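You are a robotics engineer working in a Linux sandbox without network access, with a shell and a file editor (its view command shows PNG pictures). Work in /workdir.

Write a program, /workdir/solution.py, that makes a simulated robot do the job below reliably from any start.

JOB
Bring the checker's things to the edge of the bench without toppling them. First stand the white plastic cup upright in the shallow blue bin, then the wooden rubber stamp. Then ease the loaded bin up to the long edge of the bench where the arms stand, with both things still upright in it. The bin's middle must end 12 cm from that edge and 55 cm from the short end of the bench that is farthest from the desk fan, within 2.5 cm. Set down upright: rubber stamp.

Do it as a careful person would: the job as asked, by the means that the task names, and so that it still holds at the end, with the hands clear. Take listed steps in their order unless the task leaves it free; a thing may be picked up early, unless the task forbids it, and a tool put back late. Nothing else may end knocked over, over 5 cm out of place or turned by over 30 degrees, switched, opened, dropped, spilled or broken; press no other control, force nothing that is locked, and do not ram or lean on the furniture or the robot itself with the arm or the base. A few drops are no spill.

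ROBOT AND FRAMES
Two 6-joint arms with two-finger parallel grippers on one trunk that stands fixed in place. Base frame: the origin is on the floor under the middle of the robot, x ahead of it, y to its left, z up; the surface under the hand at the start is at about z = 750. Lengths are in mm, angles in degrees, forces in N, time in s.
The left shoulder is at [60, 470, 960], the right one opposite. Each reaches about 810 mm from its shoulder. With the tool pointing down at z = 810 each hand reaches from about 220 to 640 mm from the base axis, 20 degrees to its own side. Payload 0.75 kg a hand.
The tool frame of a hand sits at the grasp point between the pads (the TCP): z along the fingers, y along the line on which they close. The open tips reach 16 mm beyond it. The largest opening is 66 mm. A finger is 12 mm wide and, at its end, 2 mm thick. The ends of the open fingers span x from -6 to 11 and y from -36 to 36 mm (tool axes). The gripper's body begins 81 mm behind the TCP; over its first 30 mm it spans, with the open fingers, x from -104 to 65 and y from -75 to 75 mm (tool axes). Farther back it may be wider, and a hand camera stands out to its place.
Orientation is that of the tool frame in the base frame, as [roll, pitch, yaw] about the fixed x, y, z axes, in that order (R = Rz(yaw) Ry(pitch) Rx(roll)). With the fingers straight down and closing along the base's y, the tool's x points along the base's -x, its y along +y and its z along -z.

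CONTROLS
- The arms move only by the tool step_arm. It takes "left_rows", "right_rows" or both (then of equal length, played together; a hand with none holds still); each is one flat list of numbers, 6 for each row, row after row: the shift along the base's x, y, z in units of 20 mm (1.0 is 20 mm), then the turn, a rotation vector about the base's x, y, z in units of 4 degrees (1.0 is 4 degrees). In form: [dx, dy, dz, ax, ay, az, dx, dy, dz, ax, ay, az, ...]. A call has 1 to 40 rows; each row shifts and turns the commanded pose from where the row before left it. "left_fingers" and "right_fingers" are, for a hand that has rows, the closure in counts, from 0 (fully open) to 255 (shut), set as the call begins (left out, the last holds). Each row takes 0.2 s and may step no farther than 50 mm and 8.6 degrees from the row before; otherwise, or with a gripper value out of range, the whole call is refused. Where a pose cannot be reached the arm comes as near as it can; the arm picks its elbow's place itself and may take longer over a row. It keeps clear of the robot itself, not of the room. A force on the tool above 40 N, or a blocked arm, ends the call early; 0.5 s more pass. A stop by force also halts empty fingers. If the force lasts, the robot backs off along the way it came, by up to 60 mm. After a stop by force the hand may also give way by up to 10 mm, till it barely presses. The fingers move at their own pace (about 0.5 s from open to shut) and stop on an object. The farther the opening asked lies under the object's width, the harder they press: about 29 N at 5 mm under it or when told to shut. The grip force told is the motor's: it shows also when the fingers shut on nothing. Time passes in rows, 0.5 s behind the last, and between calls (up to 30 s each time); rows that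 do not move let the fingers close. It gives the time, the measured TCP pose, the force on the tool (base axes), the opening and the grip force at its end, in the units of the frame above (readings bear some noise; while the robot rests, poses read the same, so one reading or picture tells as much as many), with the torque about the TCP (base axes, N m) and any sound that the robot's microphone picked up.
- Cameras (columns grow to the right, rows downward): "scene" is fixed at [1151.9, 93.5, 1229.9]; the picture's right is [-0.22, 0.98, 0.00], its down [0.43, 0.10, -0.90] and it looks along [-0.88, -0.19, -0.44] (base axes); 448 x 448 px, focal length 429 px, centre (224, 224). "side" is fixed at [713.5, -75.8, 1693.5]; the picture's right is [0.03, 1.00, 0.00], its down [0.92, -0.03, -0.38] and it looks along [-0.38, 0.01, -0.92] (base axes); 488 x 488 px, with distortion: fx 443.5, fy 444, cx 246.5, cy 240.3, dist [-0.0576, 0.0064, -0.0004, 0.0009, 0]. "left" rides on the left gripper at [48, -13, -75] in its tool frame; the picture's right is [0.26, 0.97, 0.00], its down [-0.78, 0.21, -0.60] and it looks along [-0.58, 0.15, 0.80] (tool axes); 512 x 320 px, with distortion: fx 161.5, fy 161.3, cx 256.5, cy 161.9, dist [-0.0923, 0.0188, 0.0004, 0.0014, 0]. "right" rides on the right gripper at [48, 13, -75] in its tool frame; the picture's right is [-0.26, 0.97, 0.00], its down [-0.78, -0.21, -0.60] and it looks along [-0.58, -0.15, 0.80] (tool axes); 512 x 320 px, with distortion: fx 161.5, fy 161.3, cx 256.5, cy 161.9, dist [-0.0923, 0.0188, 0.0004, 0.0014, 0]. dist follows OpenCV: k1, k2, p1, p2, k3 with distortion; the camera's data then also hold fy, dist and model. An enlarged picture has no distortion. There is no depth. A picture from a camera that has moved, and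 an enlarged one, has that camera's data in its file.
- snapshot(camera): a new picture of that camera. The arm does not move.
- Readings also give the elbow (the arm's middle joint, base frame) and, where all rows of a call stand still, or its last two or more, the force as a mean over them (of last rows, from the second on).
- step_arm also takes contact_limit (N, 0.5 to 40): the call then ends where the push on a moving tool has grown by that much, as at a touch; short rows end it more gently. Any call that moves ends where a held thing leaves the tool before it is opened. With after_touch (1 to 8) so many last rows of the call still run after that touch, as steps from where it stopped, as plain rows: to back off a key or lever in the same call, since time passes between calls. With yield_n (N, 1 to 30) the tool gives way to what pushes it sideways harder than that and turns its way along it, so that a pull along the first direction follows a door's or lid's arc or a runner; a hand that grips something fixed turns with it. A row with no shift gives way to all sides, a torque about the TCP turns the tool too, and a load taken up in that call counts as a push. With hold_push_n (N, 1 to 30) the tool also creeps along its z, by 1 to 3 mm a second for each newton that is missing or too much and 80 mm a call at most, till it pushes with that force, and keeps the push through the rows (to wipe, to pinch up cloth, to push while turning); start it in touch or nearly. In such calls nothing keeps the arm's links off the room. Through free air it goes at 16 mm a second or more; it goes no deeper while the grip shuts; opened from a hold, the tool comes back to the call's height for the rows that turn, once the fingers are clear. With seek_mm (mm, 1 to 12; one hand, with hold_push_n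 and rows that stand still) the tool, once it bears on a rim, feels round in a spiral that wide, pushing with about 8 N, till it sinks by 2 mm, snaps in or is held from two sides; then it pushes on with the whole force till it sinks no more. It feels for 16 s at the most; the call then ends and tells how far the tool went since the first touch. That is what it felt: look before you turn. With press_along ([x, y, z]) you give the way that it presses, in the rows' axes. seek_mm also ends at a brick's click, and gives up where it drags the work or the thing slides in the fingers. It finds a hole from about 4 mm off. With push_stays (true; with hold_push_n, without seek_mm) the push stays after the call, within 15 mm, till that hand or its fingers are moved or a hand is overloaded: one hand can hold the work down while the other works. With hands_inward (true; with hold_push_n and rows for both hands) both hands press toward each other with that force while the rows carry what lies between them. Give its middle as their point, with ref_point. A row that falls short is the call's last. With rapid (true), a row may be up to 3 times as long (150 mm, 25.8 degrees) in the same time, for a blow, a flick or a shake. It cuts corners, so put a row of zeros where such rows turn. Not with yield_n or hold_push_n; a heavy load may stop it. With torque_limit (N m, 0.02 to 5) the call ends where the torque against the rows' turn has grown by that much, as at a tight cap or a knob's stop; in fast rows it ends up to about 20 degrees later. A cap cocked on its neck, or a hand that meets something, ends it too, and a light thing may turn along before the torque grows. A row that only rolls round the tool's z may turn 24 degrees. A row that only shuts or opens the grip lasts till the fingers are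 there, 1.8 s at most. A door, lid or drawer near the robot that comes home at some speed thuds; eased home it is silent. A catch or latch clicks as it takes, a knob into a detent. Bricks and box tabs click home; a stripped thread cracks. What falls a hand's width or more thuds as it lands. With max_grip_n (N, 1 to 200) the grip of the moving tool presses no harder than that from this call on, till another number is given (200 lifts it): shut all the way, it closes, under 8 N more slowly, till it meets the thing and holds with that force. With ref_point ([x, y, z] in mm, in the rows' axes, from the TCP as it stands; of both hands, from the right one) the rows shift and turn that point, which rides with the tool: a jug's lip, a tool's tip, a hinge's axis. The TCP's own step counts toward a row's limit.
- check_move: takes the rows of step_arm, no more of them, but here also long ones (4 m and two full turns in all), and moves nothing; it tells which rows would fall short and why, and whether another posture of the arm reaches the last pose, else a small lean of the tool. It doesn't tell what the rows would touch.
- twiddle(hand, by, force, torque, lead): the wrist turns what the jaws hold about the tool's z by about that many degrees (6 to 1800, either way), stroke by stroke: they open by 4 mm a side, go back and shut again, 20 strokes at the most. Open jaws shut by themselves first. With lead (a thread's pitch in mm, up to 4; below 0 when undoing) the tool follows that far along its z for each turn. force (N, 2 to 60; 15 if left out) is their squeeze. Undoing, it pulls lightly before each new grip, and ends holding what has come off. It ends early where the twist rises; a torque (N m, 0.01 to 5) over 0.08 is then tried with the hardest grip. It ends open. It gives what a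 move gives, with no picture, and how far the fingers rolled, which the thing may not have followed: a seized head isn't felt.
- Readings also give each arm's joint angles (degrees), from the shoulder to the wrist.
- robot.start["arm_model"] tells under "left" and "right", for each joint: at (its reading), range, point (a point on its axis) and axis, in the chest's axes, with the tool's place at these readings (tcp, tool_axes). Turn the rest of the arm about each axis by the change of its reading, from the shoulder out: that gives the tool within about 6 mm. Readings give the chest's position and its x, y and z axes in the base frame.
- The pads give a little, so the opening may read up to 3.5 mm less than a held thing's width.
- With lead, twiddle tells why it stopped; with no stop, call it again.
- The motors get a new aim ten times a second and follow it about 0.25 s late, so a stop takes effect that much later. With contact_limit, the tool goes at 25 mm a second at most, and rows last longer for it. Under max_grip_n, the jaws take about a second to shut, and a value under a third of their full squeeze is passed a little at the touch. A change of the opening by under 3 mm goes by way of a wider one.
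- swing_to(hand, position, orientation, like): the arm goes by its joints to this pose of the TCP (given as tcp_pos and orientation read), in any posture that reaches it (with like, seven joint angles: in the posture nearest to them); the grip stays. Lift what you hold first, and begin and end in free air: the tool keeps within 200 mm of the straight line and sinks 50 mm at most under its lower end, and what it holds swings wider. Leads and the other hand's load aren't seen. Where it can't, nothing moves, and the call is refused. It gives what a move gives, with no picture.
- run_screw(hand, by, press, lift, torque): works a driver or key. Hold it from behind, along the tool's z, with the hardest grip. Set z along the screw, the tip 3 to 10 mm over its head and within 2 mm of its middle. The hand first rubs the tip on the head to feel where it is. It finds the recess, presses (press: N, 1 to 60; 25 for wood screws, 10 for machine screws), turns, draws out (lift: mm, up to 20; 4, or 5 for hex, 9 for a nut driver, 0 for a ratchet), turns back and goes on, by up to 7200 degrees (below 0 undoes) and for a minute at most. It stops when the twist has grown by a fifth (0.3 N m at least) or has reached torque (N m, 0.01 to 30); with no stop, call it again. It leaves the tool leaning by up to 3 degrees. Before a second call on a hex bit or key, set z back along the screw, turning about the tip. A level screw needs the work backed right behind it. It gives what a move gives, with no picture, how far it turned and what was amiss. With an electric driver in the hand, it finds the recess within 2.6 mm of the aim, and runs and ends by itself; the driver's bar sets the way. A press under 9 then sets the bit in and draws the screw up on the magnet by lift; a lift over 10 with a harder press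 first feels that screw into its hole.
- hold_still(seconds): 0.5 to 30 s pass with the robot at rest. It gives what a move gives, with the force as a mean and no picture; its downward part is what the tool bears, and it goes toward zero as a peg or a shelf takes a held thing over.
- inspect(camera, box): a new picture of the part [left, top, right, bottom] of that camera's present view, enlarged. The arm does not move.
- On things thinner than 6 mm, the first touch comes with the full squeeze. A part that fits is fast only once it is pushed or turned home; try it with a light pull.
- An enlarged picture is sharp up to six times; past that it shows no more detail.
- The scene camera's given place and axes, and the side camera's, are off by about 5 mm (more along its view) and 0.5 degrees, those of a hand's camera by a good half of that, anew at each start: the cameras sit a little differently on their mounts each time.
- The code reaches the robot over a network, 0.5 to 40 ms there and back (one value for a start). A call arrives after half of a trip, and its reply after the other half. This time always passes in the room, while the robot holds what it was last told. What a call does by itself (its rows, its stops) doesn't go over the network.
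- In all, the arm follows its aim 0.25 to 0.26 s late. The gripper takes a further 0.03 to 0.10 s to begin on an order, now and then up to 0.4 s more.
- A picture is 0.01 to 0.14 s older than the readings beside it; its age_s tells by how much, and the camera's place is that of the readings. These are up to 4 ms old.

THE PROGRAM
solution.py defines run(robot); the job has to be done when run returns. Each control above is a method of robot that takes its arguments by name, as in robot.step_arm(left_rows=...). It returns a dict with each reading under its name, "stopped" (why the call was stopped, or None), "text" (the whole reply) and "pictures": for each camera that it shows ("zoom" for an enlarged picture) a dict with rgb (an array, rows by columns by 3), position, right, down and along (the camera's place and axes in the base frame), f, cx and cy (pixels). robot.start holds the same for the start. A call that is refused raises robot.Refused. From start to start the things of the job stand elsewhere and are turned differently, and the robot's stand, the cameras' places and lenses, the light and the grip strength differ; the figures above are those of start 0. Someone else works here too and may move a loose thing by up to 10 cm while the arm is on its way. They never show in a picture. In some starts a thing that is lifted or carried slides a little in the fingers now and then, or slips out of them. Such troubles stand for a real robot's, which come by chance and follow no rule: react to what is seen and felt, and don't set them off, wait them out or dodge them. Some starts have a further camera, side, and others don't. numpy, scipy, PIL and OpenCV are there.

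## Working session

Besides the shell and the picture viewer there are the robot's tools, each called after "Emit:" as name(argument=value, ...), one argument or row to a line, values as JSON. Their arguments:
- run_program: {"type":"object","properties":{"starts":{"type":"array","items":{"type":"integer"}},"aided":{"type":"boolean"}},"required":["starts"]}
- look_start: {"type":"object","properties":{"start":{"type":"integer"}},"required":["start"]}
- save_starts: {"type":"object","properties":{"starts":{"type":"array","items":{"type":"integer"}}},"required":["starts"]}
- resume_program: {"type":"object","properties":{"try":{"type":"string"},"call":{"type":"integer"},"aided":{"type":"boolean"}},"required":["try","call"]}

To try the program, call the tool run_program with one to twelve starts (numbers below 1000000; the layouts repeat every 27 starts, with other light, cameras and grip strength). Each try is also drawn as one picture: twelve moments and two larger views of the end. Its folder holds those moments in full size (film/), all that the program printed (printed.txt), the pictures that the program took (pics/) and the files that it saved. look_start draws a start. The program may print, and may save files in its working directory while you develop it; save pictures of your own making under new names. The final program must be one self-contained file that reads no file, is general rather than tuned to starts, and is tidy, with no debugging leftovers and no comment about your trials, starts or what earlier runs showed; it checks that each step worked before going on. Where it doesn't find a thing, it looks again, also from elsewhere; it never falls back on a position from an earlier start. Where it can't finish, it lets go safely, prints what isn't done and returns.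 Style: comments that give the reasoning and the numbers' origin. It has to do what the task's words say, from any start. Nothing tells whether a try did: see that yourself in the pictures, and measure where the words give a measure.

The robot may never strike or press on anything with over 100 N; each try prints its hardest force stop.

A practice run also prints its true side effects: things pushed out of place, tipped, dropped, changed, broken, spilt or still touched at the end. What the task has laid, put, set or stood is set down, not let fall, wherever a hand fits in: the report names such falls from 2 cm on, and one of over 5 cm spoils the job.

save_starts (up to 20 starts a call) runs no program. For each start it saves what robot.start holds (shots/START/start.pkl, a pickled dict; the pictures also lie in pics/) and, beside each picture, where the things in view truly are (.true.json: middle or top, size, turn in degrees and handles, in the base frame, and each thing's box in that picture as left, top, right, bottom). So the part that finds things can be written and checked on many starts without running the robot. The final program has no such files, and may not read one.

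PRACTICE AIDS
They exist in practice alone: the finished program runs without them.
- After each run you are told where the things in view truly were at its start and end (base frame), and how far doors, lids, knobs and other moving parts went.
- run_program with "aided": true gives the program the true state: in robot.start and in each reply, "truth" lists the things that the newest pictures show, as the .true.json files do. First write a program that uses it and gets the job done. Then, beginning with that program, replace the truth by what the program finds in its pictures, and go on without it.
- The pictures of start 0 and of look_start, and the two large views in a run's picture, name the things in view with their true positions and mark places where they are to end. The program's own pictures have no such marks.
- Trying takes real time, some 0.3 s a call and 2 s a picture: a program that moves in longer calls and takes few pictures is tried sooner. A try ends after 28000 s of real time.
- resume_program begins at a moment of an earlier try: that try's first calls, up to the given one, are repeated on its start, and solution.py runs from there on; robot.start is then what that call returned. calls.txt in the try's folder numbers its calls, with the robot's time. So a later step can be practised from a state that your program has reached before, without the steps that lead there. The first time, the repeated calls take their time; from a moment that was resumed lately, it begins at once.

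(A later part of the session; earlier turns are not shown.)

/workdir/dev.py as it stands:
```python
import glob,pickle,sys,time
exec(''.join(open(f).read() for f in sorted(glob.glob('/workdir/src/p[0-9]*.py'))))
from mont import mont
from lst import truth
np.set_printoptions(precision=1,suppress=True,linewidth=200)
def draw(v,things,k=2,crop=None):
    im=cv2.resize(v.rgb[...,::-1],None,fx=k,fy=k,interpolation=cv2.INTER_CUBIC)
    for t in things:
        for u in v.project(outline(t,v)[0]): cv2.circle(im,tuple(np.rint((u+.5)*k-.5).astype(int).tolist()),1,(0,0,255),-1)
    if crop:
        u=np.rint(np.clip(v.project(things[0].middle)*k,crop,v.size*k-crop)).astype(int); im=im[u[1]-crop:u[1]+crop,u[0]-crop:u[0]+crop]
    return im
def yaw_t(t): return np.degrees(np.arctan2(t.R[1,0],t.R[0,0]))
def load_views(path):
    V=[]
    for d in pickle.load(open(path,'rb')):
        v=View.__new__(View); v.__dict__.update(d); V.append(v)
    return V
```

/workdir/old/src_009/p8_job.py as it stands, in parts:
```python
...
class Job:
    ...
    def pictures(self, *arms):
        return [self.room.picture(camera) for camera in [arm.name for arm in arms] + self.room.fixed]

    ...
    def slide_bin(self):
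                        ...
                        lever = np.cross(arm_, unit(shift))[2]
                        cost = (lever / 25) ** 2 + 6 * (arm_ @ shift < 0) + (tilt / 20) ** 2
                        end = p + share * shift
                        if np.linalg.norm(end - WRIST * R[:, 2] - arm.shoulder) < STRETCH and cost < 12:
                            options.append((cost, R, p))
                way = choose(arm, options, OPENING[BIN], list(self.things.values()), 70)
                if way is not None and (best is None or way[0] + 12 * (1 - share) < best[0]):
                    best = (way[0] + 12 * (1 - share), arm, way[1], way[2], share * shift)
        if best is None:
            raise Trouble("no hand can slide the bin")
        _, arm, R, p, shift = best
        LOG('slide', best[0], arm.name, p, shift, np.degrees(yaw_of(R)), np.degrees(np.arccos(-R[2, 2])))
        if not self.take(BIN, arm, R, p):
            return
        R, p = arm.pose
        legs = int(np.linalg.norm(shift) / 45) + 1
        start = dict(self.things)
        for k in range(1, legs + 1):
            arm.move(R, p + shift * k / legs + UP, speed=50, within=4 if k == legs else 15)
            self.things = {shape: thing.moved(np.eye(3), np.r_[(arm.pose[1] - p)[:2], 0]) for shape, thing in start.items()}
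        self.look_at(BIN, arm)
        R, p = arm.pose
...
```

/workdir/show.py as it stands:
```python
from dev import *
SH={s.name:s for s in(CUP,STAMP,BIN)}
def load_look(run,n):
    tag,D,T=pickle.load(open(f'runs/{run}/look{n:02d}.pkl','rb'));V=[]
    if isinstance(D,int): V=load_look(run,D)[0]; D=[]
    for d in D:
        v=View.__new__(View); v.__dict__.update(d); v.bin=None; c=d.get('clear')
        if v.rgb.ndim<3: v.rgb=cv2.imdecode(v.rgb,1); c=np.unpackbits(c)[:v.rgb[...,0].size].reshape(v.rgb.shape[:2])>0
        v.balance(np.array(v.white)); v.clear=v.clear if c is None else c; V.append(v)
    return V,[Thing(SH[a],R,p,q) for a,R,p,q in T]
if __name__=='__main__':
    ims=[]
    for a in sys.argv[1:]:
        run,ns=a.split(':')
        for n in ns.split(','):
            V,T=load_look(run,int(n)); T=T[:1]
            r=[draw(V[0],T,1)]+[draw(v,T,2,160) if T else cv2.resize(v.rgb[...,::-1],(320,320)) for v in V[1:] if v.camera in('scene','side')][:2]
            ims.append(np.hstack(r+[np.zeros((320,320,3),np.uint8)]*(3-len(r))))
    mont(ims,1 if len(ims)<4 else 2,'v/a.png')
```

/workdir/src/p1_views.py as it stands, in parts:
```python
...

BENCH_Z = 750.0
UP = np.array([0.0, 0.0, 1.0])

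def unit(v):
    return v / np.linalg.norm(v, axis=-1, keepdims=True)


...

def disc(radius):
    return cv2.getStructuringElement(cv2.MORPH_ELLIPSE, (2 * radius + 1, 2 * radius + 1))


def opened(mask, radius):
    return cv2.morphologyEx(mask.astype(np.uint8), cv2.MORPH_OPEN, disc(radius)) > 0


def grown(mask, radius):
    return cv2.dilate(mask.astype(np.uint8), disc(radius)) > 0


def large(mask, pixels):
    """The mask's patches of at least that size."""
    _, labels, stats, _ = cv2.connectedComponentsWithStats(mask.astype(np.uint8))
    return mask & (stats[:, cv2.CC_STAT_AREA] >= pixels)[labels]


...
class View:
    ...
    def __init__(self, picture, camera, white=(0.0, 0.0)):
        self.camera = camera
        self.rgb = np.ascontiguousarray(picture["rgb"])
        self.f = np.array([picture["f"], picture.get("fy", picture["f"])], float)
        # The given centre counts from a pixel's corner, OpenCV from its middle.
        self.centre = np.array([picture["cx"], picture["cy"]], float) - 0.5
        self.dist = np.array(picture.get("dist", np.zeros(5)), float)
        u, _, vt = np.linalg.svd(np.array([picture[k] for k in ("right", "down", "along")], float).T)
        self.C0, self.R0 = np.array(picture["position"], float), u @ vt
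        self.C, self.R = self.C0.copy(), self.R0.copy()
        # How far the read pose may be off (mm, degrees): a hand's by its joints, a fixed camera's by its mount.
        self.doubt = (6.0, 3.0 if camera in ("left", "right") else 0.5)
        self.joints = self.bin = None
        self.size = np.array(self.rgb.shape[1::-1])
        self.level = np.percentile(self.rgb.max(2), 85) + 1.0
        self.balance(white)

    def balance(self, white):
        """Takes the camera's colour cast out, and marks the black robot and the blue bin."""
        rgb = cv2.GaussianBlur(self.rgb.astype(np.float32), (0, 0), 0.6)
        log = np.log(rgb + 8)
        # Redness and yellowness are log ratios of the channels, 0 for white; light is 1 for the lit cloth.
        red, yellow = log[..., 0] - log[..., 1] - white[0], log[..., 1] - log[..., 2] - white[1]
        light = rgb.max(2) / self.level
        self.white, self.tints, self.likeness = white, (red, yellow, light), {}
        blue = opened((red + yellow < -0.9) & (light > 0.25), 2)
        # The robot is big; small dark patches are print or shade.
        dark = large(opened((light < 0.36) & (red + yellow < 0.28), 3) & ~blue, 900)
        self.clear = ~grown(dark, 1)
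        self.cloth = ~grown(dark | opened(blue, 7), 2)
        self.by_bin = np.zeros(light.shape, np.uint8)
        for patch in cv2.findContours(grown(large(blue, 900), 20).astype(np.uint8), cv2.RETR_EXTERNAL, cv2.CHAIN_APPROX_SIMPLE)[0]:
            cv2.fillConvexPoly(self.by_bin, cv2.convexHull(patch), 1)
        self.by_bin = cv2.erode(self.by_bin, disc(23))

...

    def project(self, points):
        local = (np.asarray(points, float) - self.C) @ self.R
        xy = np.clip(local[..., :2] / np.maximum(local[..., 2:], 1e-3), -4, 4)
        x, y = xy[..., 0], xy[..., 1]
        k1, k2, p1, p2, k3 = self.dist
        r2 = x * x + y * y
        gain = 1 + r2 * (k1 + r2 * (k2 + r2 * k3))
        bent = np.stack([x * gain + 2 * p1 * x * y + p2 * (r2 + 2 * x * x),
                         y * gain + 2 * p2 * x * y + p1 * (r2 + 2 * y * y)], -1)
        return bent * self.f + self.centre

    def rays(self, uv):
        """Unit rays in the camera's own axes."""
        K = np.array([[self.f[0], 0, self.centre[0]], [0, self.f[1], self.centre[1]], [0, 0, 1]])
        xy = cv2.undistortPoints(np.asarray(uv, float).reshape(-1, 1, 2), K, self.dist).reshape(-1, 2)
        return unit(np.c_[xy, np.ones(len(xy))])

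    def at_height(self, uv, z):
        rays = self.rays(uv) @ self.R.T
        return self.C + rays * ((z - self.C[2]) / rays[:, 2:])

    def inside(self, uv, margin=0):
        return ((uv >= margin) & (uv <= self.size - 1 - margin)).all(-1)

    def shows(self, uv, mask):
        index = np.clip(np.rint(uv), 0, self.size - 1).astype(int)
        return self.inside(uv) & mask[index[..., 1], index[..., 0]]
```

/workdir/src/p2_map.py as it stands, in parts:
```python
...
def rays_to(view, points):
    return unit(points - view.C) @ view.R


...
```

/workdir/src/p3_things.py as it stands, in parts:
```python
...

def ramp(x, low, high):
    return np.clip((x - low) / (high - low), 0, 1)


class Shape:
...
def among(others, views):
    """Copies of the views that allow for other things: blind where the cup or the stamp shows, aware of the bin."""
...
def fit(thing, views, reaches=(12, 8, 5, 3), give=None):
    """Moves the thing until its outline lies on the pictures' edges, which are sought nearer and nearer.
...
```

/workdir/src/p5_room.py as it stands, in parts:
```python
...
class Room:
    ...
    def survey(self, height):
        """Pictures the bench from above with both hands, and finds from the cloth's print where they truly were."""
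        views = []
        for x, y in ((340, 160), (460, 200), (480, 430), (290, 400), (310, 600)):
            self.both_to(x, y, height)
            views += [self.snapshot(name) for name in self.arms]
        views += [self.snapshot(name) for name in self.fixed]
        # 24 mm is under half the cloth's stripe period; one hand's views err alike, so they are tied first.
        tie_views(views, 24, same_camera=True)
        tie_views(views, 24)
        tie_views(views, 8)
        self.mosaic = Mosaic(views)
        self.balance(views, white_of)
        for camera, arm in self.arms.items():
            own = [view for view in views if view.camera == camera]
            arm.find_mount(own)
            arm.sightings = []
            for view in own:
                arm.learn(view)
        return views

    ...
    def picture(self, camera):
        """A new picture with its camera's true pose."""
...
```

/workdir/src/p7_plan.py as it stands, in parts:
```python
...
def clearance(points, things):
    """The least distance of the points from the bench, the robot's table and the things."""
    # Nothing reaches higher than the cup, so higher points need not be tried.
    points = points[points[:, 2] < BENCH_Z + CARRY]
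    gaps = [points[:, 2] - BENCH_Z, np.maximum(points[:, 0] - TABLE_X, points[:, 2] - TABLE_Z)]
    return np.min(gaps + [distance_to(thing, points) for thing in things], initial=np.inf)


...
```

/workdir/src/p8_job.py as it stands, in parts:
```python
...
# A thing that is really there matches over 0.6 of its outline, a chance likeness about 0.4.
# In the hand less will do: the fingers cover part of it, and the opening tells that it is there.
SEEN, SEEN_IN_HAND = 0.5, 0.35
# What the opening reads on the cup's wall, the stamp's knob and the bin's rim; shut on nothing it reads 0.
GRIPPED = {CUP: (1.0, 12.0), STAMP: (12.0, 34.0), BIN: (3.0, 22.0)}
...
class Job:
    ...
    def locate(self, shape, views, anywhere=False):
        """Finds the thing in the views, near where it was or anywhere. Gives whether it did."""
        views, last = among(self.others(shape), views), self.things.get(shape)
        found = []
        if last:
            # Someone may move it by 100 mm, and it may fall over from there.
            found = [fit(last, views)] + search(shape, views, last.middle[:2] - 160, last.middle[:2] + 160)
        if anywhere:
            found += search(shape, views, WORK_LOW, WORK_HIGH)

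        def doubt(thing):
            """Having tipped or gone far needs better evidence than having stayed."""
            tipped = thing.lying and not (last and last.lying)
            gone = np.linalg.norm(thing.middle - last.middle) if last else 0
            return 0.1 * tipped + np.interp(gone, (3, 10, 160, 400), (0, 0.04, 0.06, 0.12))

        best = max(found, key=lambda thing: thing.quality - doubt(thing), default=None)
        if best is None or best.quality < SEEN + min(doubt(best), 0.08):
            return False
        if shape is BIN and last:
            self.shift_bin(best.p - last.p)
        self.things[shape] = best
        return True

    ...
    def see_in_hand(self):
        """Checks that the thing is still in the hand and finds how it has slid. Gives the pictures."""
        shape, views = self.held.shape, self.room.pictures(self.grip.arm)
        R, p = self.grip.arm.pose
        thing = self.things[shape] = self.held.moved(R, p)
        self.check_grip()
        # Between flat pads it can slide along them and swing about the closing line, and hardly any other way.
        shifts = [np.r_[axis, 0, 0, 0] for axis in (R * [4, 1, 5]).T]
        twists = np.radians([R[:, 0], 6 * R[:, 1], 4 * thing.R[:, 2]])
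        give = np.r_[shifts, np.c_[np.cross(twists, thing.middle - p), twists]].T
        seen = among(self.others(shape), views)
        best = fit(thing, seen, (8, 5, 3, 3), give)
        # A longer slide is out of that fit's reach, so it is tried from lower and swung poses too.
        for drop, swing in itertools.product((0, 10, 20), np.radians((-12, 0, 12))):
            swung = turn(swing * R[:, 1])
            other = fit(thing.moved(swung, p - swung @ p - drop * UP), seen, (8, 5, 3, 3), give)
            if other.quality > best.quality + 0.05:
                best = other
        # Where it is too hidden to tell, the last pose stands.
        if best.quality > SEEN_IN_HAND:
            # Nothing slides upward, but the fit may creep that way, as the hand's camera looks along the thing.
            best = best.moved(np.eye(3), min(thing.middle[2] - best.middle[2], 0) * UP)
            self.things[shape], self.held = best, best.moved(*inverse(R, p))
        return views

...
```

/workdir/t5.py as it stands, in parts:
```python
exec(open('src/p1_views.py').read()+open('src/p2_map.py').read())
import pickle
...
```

Emit:
run_program(
  starts=[10,18,25,13,19,26],
)

```text
start 10: the program ran to its end; ended at 248 s after 196 calls; force stops 0; side effects: none; picture: runs/018_start10/film.png
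truly, at the start (base frame, mm): reject cup middle [296.0, -191.0, 800.0], turned 1.0 degrees; shallow blue bin top [509.0, -31.0, 754.0], turned -180.0 degrees; rubber stamp middle [366.0, 191.0, 788.0], turned 119.0 degrees; shallow bin middle [509.0, -31.0, 789.0], turned -180.0 degrees; bare bench strip top [370.0, -50.0, 750.0], turned 90.0 degrees; nozzle cap middle [635.0, -315.0, 838.0], turned 65.0 degrees; dial middle [555.0, 300.0, 798.0], turned to 0.0 degrees (shut 0.0, open 355.0); fresh glue bottle middle [635.0, -315.0, 798.0], turned 65.0 degrees; clockwork timer middle [555.0, 300.0, 767.0], turned -110.0 degrees; nozzle cap middle [700.0, -370.0, 838.0], turned 115.0 degrees; fresh glue bottle middle [700.0, -370.0, 798.0], turned 115.0 degrees
truly, at the end (base frame, mm): reject cup middle [341.0, 91.0, 804.0], turned 0.0 degrees; shallow blue bin top [360.0, 181.0, 754.0], turned 179.0 degrees; rubber stamp middle [338.0, 273.0, 792.0], turned 104.0 degrees; shallow bin middle [360.0, 181.0, 789.0], turned 179.0 degrees; bare bench strip top [370.0, -50.0, 750.0], turned 90.0 degrees; bench scale tare button middle [579.0, -595.0, 769.0], slid to -0.0 (shut 0.0, open 2.0); batch card middle [570.0, 440.0, 751.0], turned 94.0 degrees; ink pad middle [595.0, 585.0, 758.0], turned 90.0 degrees; dial middle [555.0, 300.0, 798.0], turned to 0.0 degrees (shut 0.0, open 355.0)
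truly, parts that move: dial turns from 0 (shut) to 355 (open) degrees: 0 at the start, 0 to 0 on the way, 0 at the end; bench scale tare button slides from 0 (shut) to 2 (open) mm: -0 at the start, -0 to -0 on the way, -0 at the end; desk fan vanes turns from 0 (shut) to 180 (open) degrees: 0 at the start, 0 to 0 on the way, 0 at the end
Looking again: toppled on purpose
Done: cup and stamp stand in the bin at its place.
goal [362.9 176.2] bin [363.6 180.9]

start 18: the program ran to its end; ended at 255 s after 201 calls; force stops 0; side effects: none; picture: runs/018_start18/film.png
truly, at the start (base frame, mm): reject cup middle [401.0, -282.0, 800.0], turned 133.0 degrees; shallow blue bin top [535.0, -21.0, 754.0], turned 180.0 degrees; rubber stamp middle [385.0, 185.0, 788.0], turned -77.0 degrees; shallow bin middle [535.0, -21.0, 789.0], turned 180.0 degrees; bare bench strip top [370.0, -50.0, 750.0], turned 90.0 degrees; dial middle [555.0, 300.0, 798.0], turned to 0.0 degrees (shut 0.0, open 355.0); clockwork timer middle [555.0, 300.0, 767.0], turned -110.0 degrees; nozzle cap middle [635.0, -315.0, 838.0], turned 65.0 degrees
truly, at the end (base frame, mm): reject cup middle [341.0, 81.0, 804.0], turned 175.0 degrees; shallow blue bin top [358.0, 173.0, 754.0], turned 179.0 degrees; rubber stamp middle [318.0, 241.0, 792.0], turned -79.0 degrees; shallow bin middle [358.0, 173.0, 789.0], turned 179.0 degrees; bare bench strip top [370.0, -50.0, 750.0], turned 90.0 degrees; batch card middle [570.0, 440.0, 751.0], turned 94.0 degrees; ink pad middle [595.0, 585.0, 758.0], turned 90.0 degrees; dial middle [555.0, 300.0, 798.0], turned to 0.0 degrees (shut 0.0, open 355.0)
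truly, parts that move: dial turns from 0 (shut) to 355 (open) degrees: 0 at the start, 0 to 0 on the way, 0 at the end; bench scale tare button slides from 0 (shut) to 2 (open) mm: -0 at the start, -0 to -0 on the way, -0 at the end; desk fan vanes turns from 0 (shut) to 180 (open) degrees: 0 at the start, 0 to 0 on the way, 0 at the end
Looking again: toppled on purpose
Done: cup and stamp stand in the bin at its place.
goal [357.9 170.1] bin [356.5 168.6]

start 25: the program ran to its end; ended at 250 s after 198 calls; force stops 0; side effects: none; picture: runs/018_start25/film.png
truly, at the start (base frame, mm): reject cup middle [298.0, -228.0, 800.0], turned -127.0 degrees; shallow blue bin top [532.0, -27.0, 754.0], turned 180.0 degrees; rubber stamp middle [347.0, 258.0, 788.0], turned -142.0 degrees; shallow bin middle [532.0, -27.0, 789.0], turned 180.0 degrees; bare bench strip top [320.0, -150.0, 750.0], turned 90.0 degrees; dial middle [505.0, 200.0, 798.0], turned to 0.0 degrees (shut 0.0, open 355.0); clockwork timer middle [505.0, 200.0, 767.0], turned -110.0 degrees; batch card middle [520.0, 340.0, 751.0], turned 94.0 degrees; ink pad middle [545.0, 485.0, 758.0], turned 90.0 degrees; sponge middle [675.0, 400.0, 766.0]
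truly, at the end (base frame, mm): reject cup middle [291.0, -14.0, 804.0], turned -101.0 degrees; shallow blue bin top [312.0, 77.0, 754.0], turned 179.0 degrees; rubber stamp middle [272.0, 145.0, 792.0], turned -117.0 degrees; shallow bin middle [312.0, 77.0, 789.0], turned 179.0 degrees; bare bench strip top [320.0, -150.0, 750.0], turned 90.0 degrees; bench scale tare button middle [529.0, -695.0, 769.0], slid to -0.0 (shut 0.0, open 2.0); ink pad middle [545.0, 485.0, 758.0], turned 90.0 degrees; nozzle cap middle [650.0, -470.0, 838.0], turned 115.0 degrees; fresh glue bottle middle [585.0, -415.0, 798.0], turned 65.0 degrees; batch card middle [520.0, 340.0, 751.0], turned 94.0 degrees; bench scale middle [615.0, -640.0, 759.0], turned -90.0 degrees; fresh glue bottle middle [650.0, -470.0, 798.0], turned 115.0 degrees
truly, parts that move: dial turns from 0 (shut) to 355 (open) degrees: 0 at the start, 0 to 0 on the way, 0 at the end; bench scale tare button slides from 0 (shut) to 2 (open) mm: -0 at the start, -0 to -0 on the way, -0 at the end
Looking again: toppled on purpose
Done: cup and stamp stand in the bin at its place.
goal [313.1  73.6] bin [312.3  75.3]

start 13: the program ran to its end; ended at 421 s after 354 calls; force stops 0; side effects: none; picture: runs/018_start13/film.png
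truly, at the start (base frame, mm): reject cup middle [405.0, -208.0, 800.0], turned -96.0 degrees; shallow blue bin top [554.0, 32.0, 754.0], turned 180.0 degrees; rubber stamp middle [416.0, 374.0, 788.0], turned 44.0 degrees; shallow bin middle [554.0, 32.0, 789.0], turned 180.0 degrees; bare bench strip top [320.0, -50.0, 750.0], turned 90.0 degrees; dial middle [505.0, 300.0, 798.0], turned to 0.0 degrees (shut 0.0, open 355.0); clockwork timer middle [505.0, 300.0, 767.0], turned -110.0 degrees; batch card middle [520.0, 440.0, 751.0], turned 94.0 degrees; nozzle cap middle [585.0, -315.0, 838.0], turned 65.0 degrees; fresh glue bottle middle [585.0, -315.0, 798.0], turned 65.0 degrees; plastic flower middle [723.0, 370.0, 752.0], turned 153.0 degrees; sponge middle [675.0, 500.0, 766.0]; ink pad middle [545.0, 585.0, 758.0], turned 90.0 degrees; plastic flower middle [766.0, 340.0, 752.0], turned 12.0 degrees; plastic flower middle [786.0, 347.0, 752.0], turned -35.0 degrees; plain toy head middle [808.0, 205.0, 779.0], turned -61.0 degrees
truly, at the end (base frame, mm): reject cup middle [298.0, 84.0, 804.0], turned -80.0 degrees; shallow blue bin top [314.0, 177.0, 754.0], turned -178.0 degrees; rubber stamp middle [270.0, 262.0, 792.0], turned -133.0 degrees; shallow bin middle [314.0, 177.0, 789.0], turned -178.0 degrees; bare bench strip top [320.0, -50.0, 750.0], turned 90.0 degrees; bench scale tare button middle [529.0, -595.0, 769.0], slid to -0.0 (shut 0.0, open 2.0); batch card middle [520.0, 440.0, 751.0], turned 94.0 degrees; ink pad middle [545.0, 585.0, 758.0], turned 90.0 degrees; desk fan vanes middle [611.0, -827.0, 1015.0], turned to 0.0 degrees (shut 0.0, open 180.0); dial middle [505.0, 300.0, 798.0], turned to 0.0 degrees (shut 0.0, open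 355.0); bench scale middle [615.0, -540.0, 759.0], turned -90.0 degrees; nozzle cap middle [585.0, -315.0, 838.0], turned 65.0 degrees; clockwork timer middle [505.0, 300.0, 767.0], turned -110.0 degrees; nozzle cap middle [650.0, -370.0, 838.0], turned 115.0 degrees
truly, parts that move: dial turns from 0 (shut) to 355 (open) degrees: 0 at the start, 0 to 0 on the way, 0 at the end; bench scale tare button slides from 0 (shut) to 2 (open) mm: -0 at the start, -0 to -0 on the way, -0 at the end; desk fan vanes turns from 0 (shut) to 180 (open) degrees: 0 at the start, 0 to 0 on the way, 0 at the end
Looking again: toppled on purpose
Done: cup and stamp stand in the bin at its place.
goal [316.9 173.9] bin [317.  175.6]

start 19: the program ran to its end; ended at 517 s after 466 calls; force stops 1, the hardest at 40 N; side effects: none; picture: runs/018_start19/film.png
truly, at the start (base frame, mm): reject cup middle [304.0, -274.0, 800.0], turned 156.0 degrees; shallow blue bin top [550.0, -155.0, 754.0], turned -180.0 degrees; rubber stamp middle [433.0, 211.0, 788.0], turned 43.0 degrees; shallow bin middle [550.0, -155.0, 789.0], turned -180.0 degrees; bare bench strip top [370.0, -150.0, 750.0], turned 90.0 degrees; dial middle [555.0, 200.0, 798.0], turned to 0.0 degrees (shut 0.0, open 355.0); clockwork timer middle [555.0, 200.0, 767.0], turned -110.0 degrees; nozzle cap middle [635.0, -415.0, 838.0], turned 65.0 degrees; fresh glue bottle middle [635.0, -415.0, 798.0], turned 65.0 degrees; batch card middle [570.0, 340.0, 751.0], turned 94.0 degrees
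truly, at the end (base frame, mm): reject cup middle [375.0, -11.0, 804.0], turned 164.0 degrees; shallow blue bin top [355.0, 81.0, 754.0], turned 178.0 degrees; rubber stamp middle [317.0, 103.0, 792.0], turned 89.0 degrees; shallow bin middle [355.0, 81.0, 789.0], turned 178.0 degrees; bare bench strip top [370.0, -150.0, 750.0], turned 90.0 degrees; bench scale tare button middle [579.0, -695.0, 769.0], slid to -0.0 (shut 0.0, open 2.0); nozzle cap middle [635.0, -415.0, 838.0], turned 65.0 degrees; ink pad middle [595.0, 485.0, 758.0], turned 90.0 degrees
truly, parts that move: dial turns from 0 (shut) to 355 (open) degrees: 0 at the start, 0 to 0 on the way, 0 at the end; bench scale tare button slides from 0 (shut) to 2 (open) mm: -0 at the start, -0 to -0 on the way, -0 at the end
Looking again: toppled on purpose
Looking again: a move was stopped: stopped in row 4 (right hand): the force on the tool passed its limit at 40 N (the readings are from after the stop); the commanded pose is now the measured one
Looking again: the stamp is not where it was
Looking again: the stamp is not where it was
Done: cup and stamp stand in the bin at its place.
goal [360.5  76.5] bin [358.2  80.6]

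start 26: the program ran to its end; ended at 297 s after 252 calls; force stops 0; side effects: stamp tipped; picture: runs/018_start26/film.png
truly, at the start (base frame, mm): reject cup middle [335.0, -234.0, 800.0], turned 169.0 degrees; shallow blue bin top [552.0, -180.0, 754.0], turned 180.0 degrees; rubber stamp middle [357.0, 78.0, 788.0], turned -110.0 degrees; shallow bin middle [552.0, -180.0, 789.0], turned 180.0 degrees; bare bench strip top [370.0, -100.0, 750.0], turned 90.0 degrees; nozzle cap middle [635.0, -365.0, 838.0], turned 65.0 degrees; dial middle [555.0, 250.0, 798.0], turned to 0.0 degrees (shut 0.0, open 355.0); clockwork timer middle [555.0, 250.0, 767.0], turned -110.0 degrees; fresh glue bottle middle [635.0, -365.0, 798.0], turned 65.0 degrees; nozzle cap middle [700.0, -420.0, 838.0], turned 115.0 degrees; fresh glue bottle middle [700.0, -420.0, 798.0], turned 115.0 degrees
truly, at the end (base frame, mm): reject cup middle [331.0, -270.0, 804.0], turned 144.0 degrees; shallow blue bin top [368.0, -182.0, 754.0], turned 180.0 degrees; rubber stamp middle [327.0, -95.0, 769.0], turned -157.0 degrees; shallow bin middle [368.0, -182.0, 789.0], turned 180.0 degrees; bare bench strip top [370.0, -100.0, 750.0], turned 90.0 degrees; bench scale tare button middle [579.0, -645.0, 769.0], slid to -0.0 (shut 0.0, open 2.0); ink pad middle [595.0, 535.0, 758.0], turned 90.0 degrees; batch card middle [570.0, 390.0, 751.0], turned 94.0 degrees; nozzle cap middle [635.0, -365.0, 838.0], turned 65.0 degrees
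truly, parts that move: dial turns from 0 (shut) to 355 (open) degrees: 0 at the start, 0 to 0 on the way, 0 at the end; bench scale tare button slides from 0 (shut) to 2 (open) mm: -0 at the start, -0 to -0 on the way, -0 at the end
Looking again: toppled on purpose
Looking again: no hand reaches into the bin
Looking again: no hand reaches into the bin
Looking again: no hand reaches into the bin
Looking again: no hand reaches into the bin
Looking again: no hand reaches into the bin
Looking again: no hand reaches into the bin
Looking again: no hand reaches into the bin
Not done: the stamp does not stand in the bin; the bin is not at its place; the end state could not be checked
goal [359.2 126.9] bin [ 368.1 -179.7]
```

```bash
cd /workdir && for s in 10 18 25; do echo == $s; grep -E "DROPPED|TROUBLE|STOPPED|way| cup \[|lift|take" runs/018_start$s/log.txt | cut -c1-100 | awk '/DROPPED/{f=1} f' | grep -v "MISS" | sed -n '3,4p;8,15p'; done; echo == 19;  grep -E "DROPPED|TROUBLE|STOPPED|way|stamp \[|lift|take|slide" runs/018_start19/log.txt | cut -c1-100 | awk '/DROPPED/{f=1} f' | head -52
```

```text
== 10
 128 look 5 ok cup [ 322.6 -117.   750. ] tilt 0.0 yaw 1.3 q 0.85;
 131 way cost 2.1 right [ 292.5 -100.6  833.3] yaw 61 tilt 11 
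 170 take True 2.9 32.9
 177 look 10 hand cup [ 322.7 -114.6  775.4] tilt 1.3 yaw 1.0 q 0.83;
 182 look 11 hand cup [ 324.3 -113.   866.7] tilt 1.1 yaw 0.4 q 0.86;
 182 lift True
 190 look 12 hand cup [ 492.8 -115.1  876. ] tilt 1.8 yaw 0.3 q 0.90;
 198 look 14 hand cup [ 492.5 -118.5  771.9] tilt 1.7 yaw 0.2 q 0.95;
 203 look 15 hand cup [ 493.7 -117.   756. ] tilt 2.0 yaw 0.4 q 0.94;
 211 look 16 ok cup [ 493.6 -118.6  754. ] tilt 0.0 yaw -1.1 q 0.94;
== 18
 114 look 5 ok cup [ 335.  -311.4  750. ] tilt 0.0 yaw -3.7 q 0.81;
 118 way cost 2.9 right [ 312.4 -285.6  833.3] yaw 41 tilt 11 
 140 take True 2.1 25.8
 145 look 10 hand cup [ 327.2 -315.8  762.4] tilt 1.5 yaw -1.5 q 0.81;
 152 look 11 hand cup [ 337.5 -308.7  867.2] tilt 1.2 yaw -1.1 q 0.77;
 152 lift True
 161 look 12 hand cup [ 513.7 -112.9  875.5] tilt 1.4 yaw 29.3 q 0.88;
 173 look 14 hand cup [ 513.7 -111.   772.9] tilt 1.8 yaw 29.9 q 0.95;
 178 look 15 hand cup [ 516.9 -112.9  755.9] tilt 2.1 yaw 29.4 q 0.93;
 186 look 16 ok cup [ 516.4 -114.3  754. ] tilt 0.0 yaw -0.4 q 0.95;
== 25
 139 look 5 ok cup [ 361.6 -211.   750. ] tilt 0.0 yaw 3.7 q 0.84;
 143 way cost 3.1 right [ 335.9 -188.4  833.3] yaw 49 tilt 11 
 166 take True 3.0 32.6
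 173 look 10 hand cup [ 360.2 -211.2  775.4] tilt 0.9 yaw 4.4 q 0.85;
 179 look 11 hand cup [ 362.5 -209.6  868.8] tilt 1.3 yaw 4.2 q 0.84;
 179 lift True
 186 look 12 hand cup [ 514.5 -119.5  875.6] tilt 0.9 yaw 29.8 q 0.91;
 192 look 14 hand cup [ 514.5 -114.5  775.9] tilt 1.7 yaw 30.1 q 0.93;
 198 look 15 hand cup [ 512.7 -117.3  753.6] tilt 1.2 yaw 30.1 q 0.91;
 208 look 16 ok cup [ 512.3 -119.3  754. ] tilt 0.0 yaw -10.9 q 0.95;
== 19
 330 DROPPED toppled stamp
 330 TROUBLE toppled on purpose
 331 STOPPED stopped in row 4 (right hand): the force on the tool passed its limit at 40 N (the read
 331 TROUBLE a move was stopped: stopped in row 4 (right hand): the force on the tool passed its lim
 338 look 36 ok stamp [ 509.8 -126.3  767.3] tilt 88.0 yaw 161.8 q 0.64;
 338 righting way None
 338 righting way cost 16.1 right [ 368.6 -175.6  774.4] yaw 72 tilt 8
 339 righting way cost 6.0 right [ 354.1 -169.5  771.5] yaw -78 tilt 48
 339 righting way cost 5.2 right [ 339.7 -176.7  771.5] yaw -48 tilt 48
 339 righting way cost 4.6 right [ 330.9 -190.2  771.5] yaw -18 tilt 48
 340 righting way cost 4.3 right [ 330.  -206.4  771.5] yaw 12 tilt 48
 340 righting way cost 4.1 right [ 337.2 -220.8  771.5] yaw 42 tilt 48
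 341 righting way cost 4.3 right [ 350.7 -229.6  771.5] yaw 72 tilt 48
 341 righting way cost 17.7 right [ 365.7 -225.2  774.4] yaw -78 tilt 8
 342 righting way cost 16.9 right [ 377.6 -219.2  774.4] yaw -48 tilt 8
 342 righting way cost 16.4 right [ 384.9 -208.1  774.4] yaw -18 tilt 8
 343 righting way cost 16.1 right [ 385.7 -194.8  774.4] yaw 12 tilt 8
 343 righting way cost 16.0 right [ 379.7 -182.9  774.4] yaw 42 tilt 8
 343 laying way cost 1.7 right [528.1 -70.6 777.8] yaw 72 tilt 22 12
 357 look 37 ok stamp [ 512.4 -126.4  767.3] tilt 88.0 yaw 163.5 q 0.72;
 362 look 38 ok stamp [ 514.8 -126.3  767.3] tilt 88.0 yaw 164.5 q 0.70;
 368 look 39 ok stamp [ 513.3 -125.6  767.3] tilt 88.0 yaw 164.4 q 0.72;
 370 take True 28.5 24.0
 376 look 40 hand stamp [ 512.5 -128.5  788.2] tilt 88.8 yaw 164.3 q 0.68;
 381 look 41 hand stamp [ 517.7 -123.5  887.9] tilt 89.4 yaw 164.7 q 0.56;
 381 lift True
 390 look 42 hand stamp [ 383.3 -227.5  887.3] tilt 86.6 yaw -137.9 q 0.51;
 398 look 44 hand stamp [ 379.1 -221.6  780.9] tilt 89.4 yaw -138.2 q 0.44;
 403 look 45 hand stamp [ 383.1 -224.   753.2] tilt 77.8 yaw -138.1 q 0.52;
 407 look 46 hand stamp [ 386.3 -231.1  755.8] tilt 86.8 yaw -138.1 q 0.56;
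 414 look 47 ok stamp [ 391.1 -236.5  763.3] tilt 88.0 yaw -140.1 q 0.65;
 415 righting way cost 5.2 right [ 347.1 -183.7  771.5] yaw -50 tilt 48
 425 look 48 ok stamp [ 392.4 -238.5  763.3] tilt 88.0 yaw -140.1 q 0.51;
 430 look 49 ok stamp [ 391.9 -238.4  763.3] tilt 88.0 yaw -140.7 q 0.59;
 436 look 50 MISS stamp stamp [ 391.9 -238.4  763.3] tilt 88.0 yaw -140.7 q 0.59;
 438 look 51 ok stamp [ 395.7 -244.1  763.3] tilt 88.0 yaw -140.3 q 0.53;
 442 take False 51.9 0.1
 442 righting way cost 5.2 right [ 351.9 -191.3  771.5] yaw -50 tilt 48
 446 look 52 MISS stamp stamp [ 395.7 -244.1  763.3] tilt 88.0 yaw -140.3 q 0.53;
 449 look 53 MISS stamp stamp [ 395.7 -244.1  763.3] tilt 88.0 yaw -140.3 q 0.53;
 452 look 54 MISS stamp stamp [ 395.7 -244.1  763.3] tilt 88.0 yaw -140.3 q 0.53;
 452 TROUBLE the stamp is not where it was
 460 look 57 ok stamp [ 392.3 -238.2  763.3] tilt 88.0 yaw -140.3 q 0.61;
 460 righting way cost 5.2 right [ 348.5 -185.3  771.5] yaw -50 tilt 48
 469 look 58 ok stamp [ 392.5 -238.3  763.3] tilt 88.0 yaw -139.9 q 0.51;
 474 look 59 ok stamp [ 391.5 -238.6  763.3] tilt 88.0 yaw -141.0 q 0.60;
 479 look 60 ok stamp [ 395.4 -243.9  763.3] tilt 88.0 yaw -140.2 q 0.52;
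 483 take False 51.9 0.1
 484 righting way cost 5.2 right [ 351.4 -191.1  771.5] yaw -50 tilt 48
 488 look 61 MISS stamp stamp [ 395.4 -243.9  763.3] tilt 88.0 yaw -140.2 q 0.52;
 491 look 62 MISS stamp stamp [ 395.4 -243.9  763.3] tilt 88.0 yaw -140.2 q 0.52;
 495 look 63 MISS stamp stamp [ 395.4 -243.9  763.3] tilt 88.0 yaw -140.2 q 0.52;
```

```bash
cd /workdir && grep -B8 -A5 "DROPPED" runs/018_start19/log.txt | cut -c1-130; python3 show.py 018_start19:45,48,49,50,52,57
```

```text
 313  move right [ 510.8 -135.5  850.4] [ -6.9  -4.8 -28.8] [-1.8  2.6 -0.1]
 315  move right [ 510.8 -135.5  900. ] [ 3.8  3.7 -0.3] [0.  0.  0.2]
 316  reg right [ 0.1 -0.3  0. ] [-0.   0.  -0.1]
 317 look 33 ok stamp [ 509.2 -136.8  754. ] tilt 0.0 yaw -13.8 q 0.75;
 320  move right [ 500.2 -170.6  906. ] [-0.4  2.7  3.2] [ 0.6 -0.  -0.2]
 324  move right [ 500.2 -170.6  830. ] [ 0.3 -1.  -1.2] [-0.1 -0.   0.2]
 327  move right [ 513.6 -120.3  830. ] [ 2.2  1.  -1. ] [-0. -0.  0.]
 329  move right [ 513.6 -120.3  920. ] [  0.6   1.4 -16. ] [-1.1  1.3  0.3]
 330 DROPPED toppled stamp
 330 TROUBLE toppled on purpose
 331 STOPPED stopped in row 4 (right hand): the force on the tool passed its limit at 40 N (the readings are from after the stop);
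 331 TROUBLE a move was stopped: stopped in row 4 (right hand): the force on the tool passed its limit at 40 N (the readings are f
 334  reg left [-0.2  0.1  0.1] [-0.1  0.1  0.1]
 335  reg right [0.1 0.3 0.2] [0.1 0.2 0.1]
```

View /workdir/v/a.png

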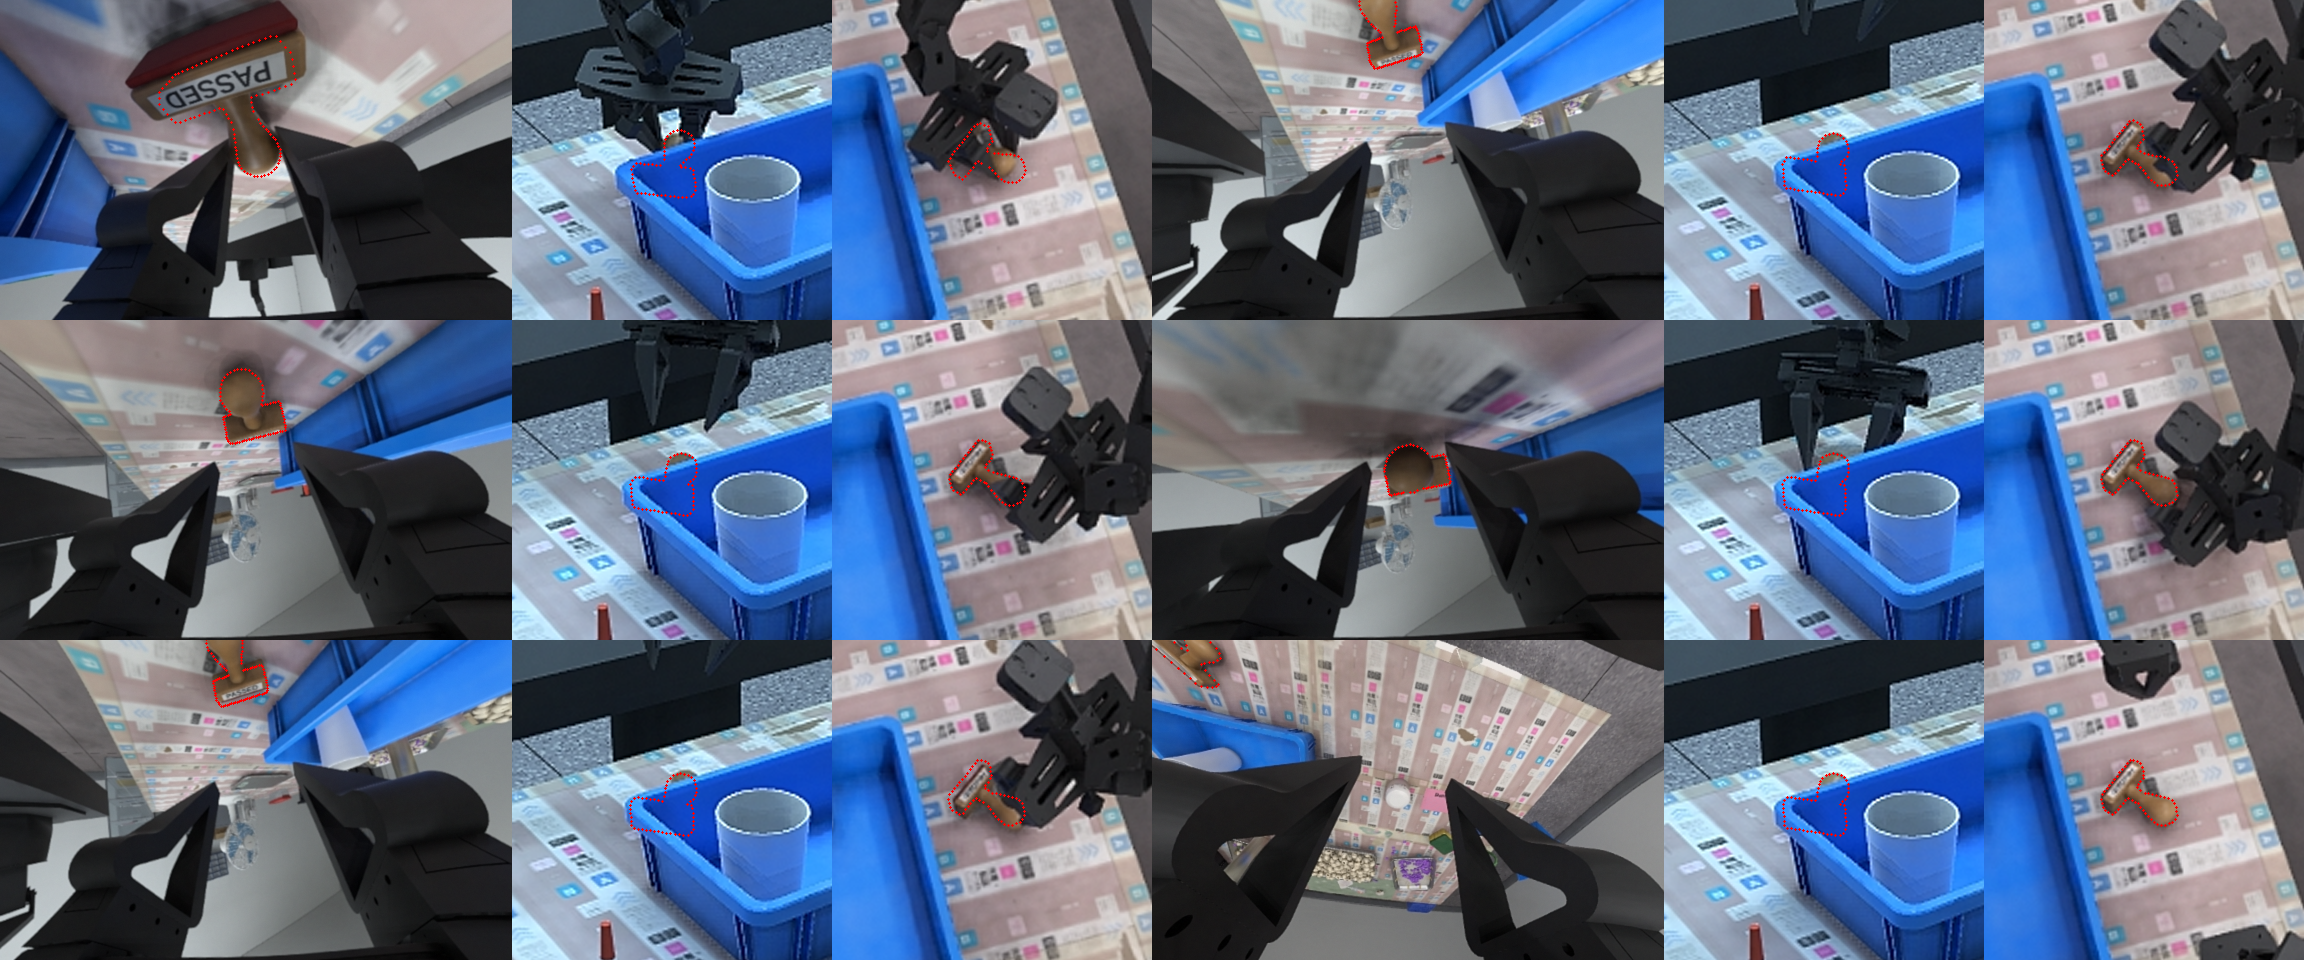

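```bash
cd /workdir && cat > t34.py <<'E'
from show import *
import re
for run in ('018_start19','018_start13','018_start26','016_start54','016_start55','017_start61','017_start63','017_start76','018_start10'):
    L=open(f'runs/{run}/log.txt').read(); a,b=L.split('DROPPED')
    name=b.split()[-0+ (1 if 'toppled' in b[:10] else 2)]
    before=[int(n) for n in re.findall(r'look (\d+) ok %s'%name,a)][-1]; after=[int(n) for n in re.findall(r'look (\d+) ok %s'%name,b)][:4]
    last=load_look(run,before)[1][0]; out=[]
    for n in after:
        V,T=load_look(run,n); f=fit(last,among(T[1:],V)); out.append('q %.2f moved %.0f (true %.2f at %.0f)'%(f.quality,np.linalg.norm(f.middle-last.middle),T[0].quality,np.linalg.norm(T[0].middle-last.middle)))
    print(run,name,*out,sep=' | ')
E
python3 t34.py
```

```text
018_start19 | stamp | q 0.18 moved 11 (true 0.64 at 53) | q 0.21 moved 9 (true 0.72 at 53) | q 0.17 moved 3 (true 0.70 at 54) | q 0.33 moved 9 (true 0.72 at 54)
018_start13 | stamp | q 0.26 moved 15 (true 0.69 at 57) | q 0.16 moved 21 (true 0.77 at 46) | q 0.06 moved 19 (true 0.78 at 47) | q 0.03 moved 11 (true 0.82 at 47)
018_start26 | stamp | q 0.15 moved 8 (true 0.71 at 55) | q -0.00 moved 0 (true 0.73 at 97) | q -0.00 moved 0 (true 0.76 at 150) | q 0.00 moved 0 (true 0.76 at 207)
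016_start54 | stamp | q 0.75 moved 21 (true 0.75 at 21) | q 0.74 moved 20 (true 0.75 at 20) | q 0.76 moved 20 (true 0.76 at 20) | q 0.76 moved 20 (true 0.76 at 20)
016_start55 | stamp | q 0.82 moved 26 (true 0.83 at 27) | q 0.73 moved 22 (true 0.82 at 25) | q 0.53 moved 19 (true 0.84 at 25) | q 0.85 moved 25 (true 0.85 at 25)
017_start61 | cup | q 0.24 moved 4 (true 0.82 at 65) | q 0.25 moved 5 (true 0.85 at 65) | q 0.27 moved 8 (true 0.83 at 64) | q 0.31 moved 8 (true 0.80 at 64)
017_start63 | cup | q 0.51 moved 10 (true 0.84 at 30) | q 0.45 moved 7 (true 0.84 at 29) | q 0.47 moved 14 (true 0.84 at 28) | q 0.38 moved 10 (true 0.85 at 29)
017_start76 | cup | q 0.50 moved 11 (true 0.87 at 74) | q 0.57 moved 14 (true 0.88 at 74) | q 0.57 moved 11 (true 0.87 at 74) | q 0.43 moved 10 (true 0.89 at 74)
018_start10 | cup | q 0.28 moved 5 (true 0.85 at 77) | q 0.27 moved 8 (true 0.83 at 77) | q 0.29 moved 9 (true 0.82 at 78) | q 0.20 moved 16 (true 0.83 at 78)
```

```bash
cd /workdir && python3 - <<'E'
def sub(s,old,new):
    assert s.count(old)==1,(s.count(old),old)
    return s.replace(old,new)
def head(t): return '\n\n# '+'-'*117+'\n# '+t+'\n# '+'-'*117+'\n\n'
p='src/p8_job.py'; s=open(p).read()
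s=sub(s,'''# In the hand less will do: the fingers cover part of it, and the opening tells that it is there.
SEEN, SEEN_IN_HAND = 0.5, 0.35
''','''# Just where it is expected, at its last place or in the fingers, there is no room for chance and less will do.
SEEN, SEEN_AS_EXPECTED = 0.5, 0.38
''')
s=sub(s,'best.quality > SEEN_IN_HAND','best.quality > SEEN_AS_EXPECTED')
s=sub(s,'''        if best is None or best.quality < SEEN + min(doubt(best), 0.08):
            return False
''','''        if best is None:
            return False
        stayed = last and np.linalg.norm(best.middle - last.middle) < 5
        if best.quality < (SEEN_AS_EXPECTED if stayed else SEEN + min(doubt(best), 0.08)):
            return False
''')
open(p,'w').write(s)
import shutil; shutil.rmtree('old/src_pre_tidy',ignore_errors=True); shutil.copytree('src','old/src_pre_tidy')

# ---------------- p1
p='src/p1_views.py'; s=open(p).read()
s='''"""Stands the white cup and the rubber stamp in the blue bin, then slides the bin to its place at the bench's edge.

The arms' readings are off by some degrees, which is too much for this job. So the hand cameras first map the printed
cloth on the bench; every later picture is matched to that map, which tells where its camera, and so the hand, truly
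is. Cup, stamp and bin are found by fitting their outlines to the pictures. A planner picks hand, grip and spot by
reach and clearance. The main loop always does the first step that the pictures show as not yet done, so a thing that
is moved or lost on the way is found and fetched again.

Lengths are in mm and in the base frame unless said otherwise. R is a rotation matrix and p a position.
Sizes and colours of the things were measured in the cameras' pictures.
"""

'''+s
s=sub(s,'''BENCH_Z = 750.0
''','''# The height of the bench top, from the robot's data.
BENCH_Z = 750.0
''')
s=sub(s,'''def disc(radius):''','''def ramp(x, low, high):
    """0 at low, 1 at high and level beyond; low may be the greater."""
    return np.clip((x - low) / (high - low), 0, 1)
'''+head('Pictures')+'''def disc(radius):''')
s=sub(s,'''        self.joints = self.bin = None
        self.size = np.array(self.rgb.shape[1::-1])
''','''        self.joints = self.bin = None
        self.size = np.array(self.rgb.shape[1::-1])
        # The cloth is the brightest large thing and fills over a sixth of any picture.
''')
s=sub(s,'''        blue = opened((red + yellow < -0.9) & (light > 0.25), 2)
        # The robot is big; small dark patches are print or shade.
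''','''        # The bin has 2.5 times as much blue as red or more (the log of that is 0.9).
        blue = opened((red + yellow < -0.9) & (light > 0.25), 2)
        # The robot is a third as light as the cloth at most, and big; small dark patches are print or shade.
''')
s=sub(s,'''        self.by_bin = np.zeros(light.shape, np.uint8)
        for patch in cv2.findContours(grown(large(blue, 900), 20).astype(np.uint8), cv2.RETR_EXTERNAL, cv2.CHAIN_APPROX_SIMPLE)[0]:
''','''        # The bin's whole outline, closed over what stands in front of it and drawn in by 3 pixels.
        self.by_bin = np.zeros(light.shape, np.uint8)
        patches = grown(large(blue, 900), 20).astype(np.uint8)
        for patch in cv2.findContours(patches, cv2.RETR_EXTERNAL, cv2.CHAIN_APPROX_SIMPLE)[0]:
''')
s=sub(s,'''    def project(self, points):
''','''    def project(self, points):
        """Pixel places of points, with OpenCV's lens model. What is behind the camera lands far outside."""
''')
s=sub(s,'''    def at_height(self, uv, z):
        rays = self.rays(uv) @ self.R.T
        return self.C + rays * ((z - self.C[2]) / rays[:, 2:])

    def inside(self, uv, margin=0):
        return ((uv >= margin) & (uv <= self.size - 1 - margin)).all(-1)

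    def shows(self, uv, mask):
        index = np.clip(np.rint(uv), 0, self.size - 1).astype(int)
        return self.inside(uv) & mask[index[..., 1], index[..., 0]]
''','''    def shows(self, uv, mask):
        """Whether each pixel place is in the picture and on the mask."""
        index = np.clip(np.rint(uv), 0, self.size - 1).astype(int)
        return ((uv >= 0) & (uv <= self.size - 1)).all(-1) & mask[index[..., 1], index[..., 0]]
''')
old=s[s.index('    def rays(self, uv):'):s.index('    def shows(self')]
s=s.replace(old,'''    def rays_to(self, points):
        """Unit rays toward the points, in the camera's own axes."""
        return unit(points - self.C) @ self.R

''')
open(p,'w').write(s)
E
grep -n "\.rays(\|at_height\|\.inside(\|rays_to" src/*.py | grep -v "^src/p1"
```

```text
src/p2_map.py:110:def rays_to(view, points):
src/p2_map.py:122:            ties.append((a, rays_to(a, here), b, rays_to(b, there)))
src/p5_room.py:83:                adjust([view], [(view, rays_to(view, here), None, there)])
```

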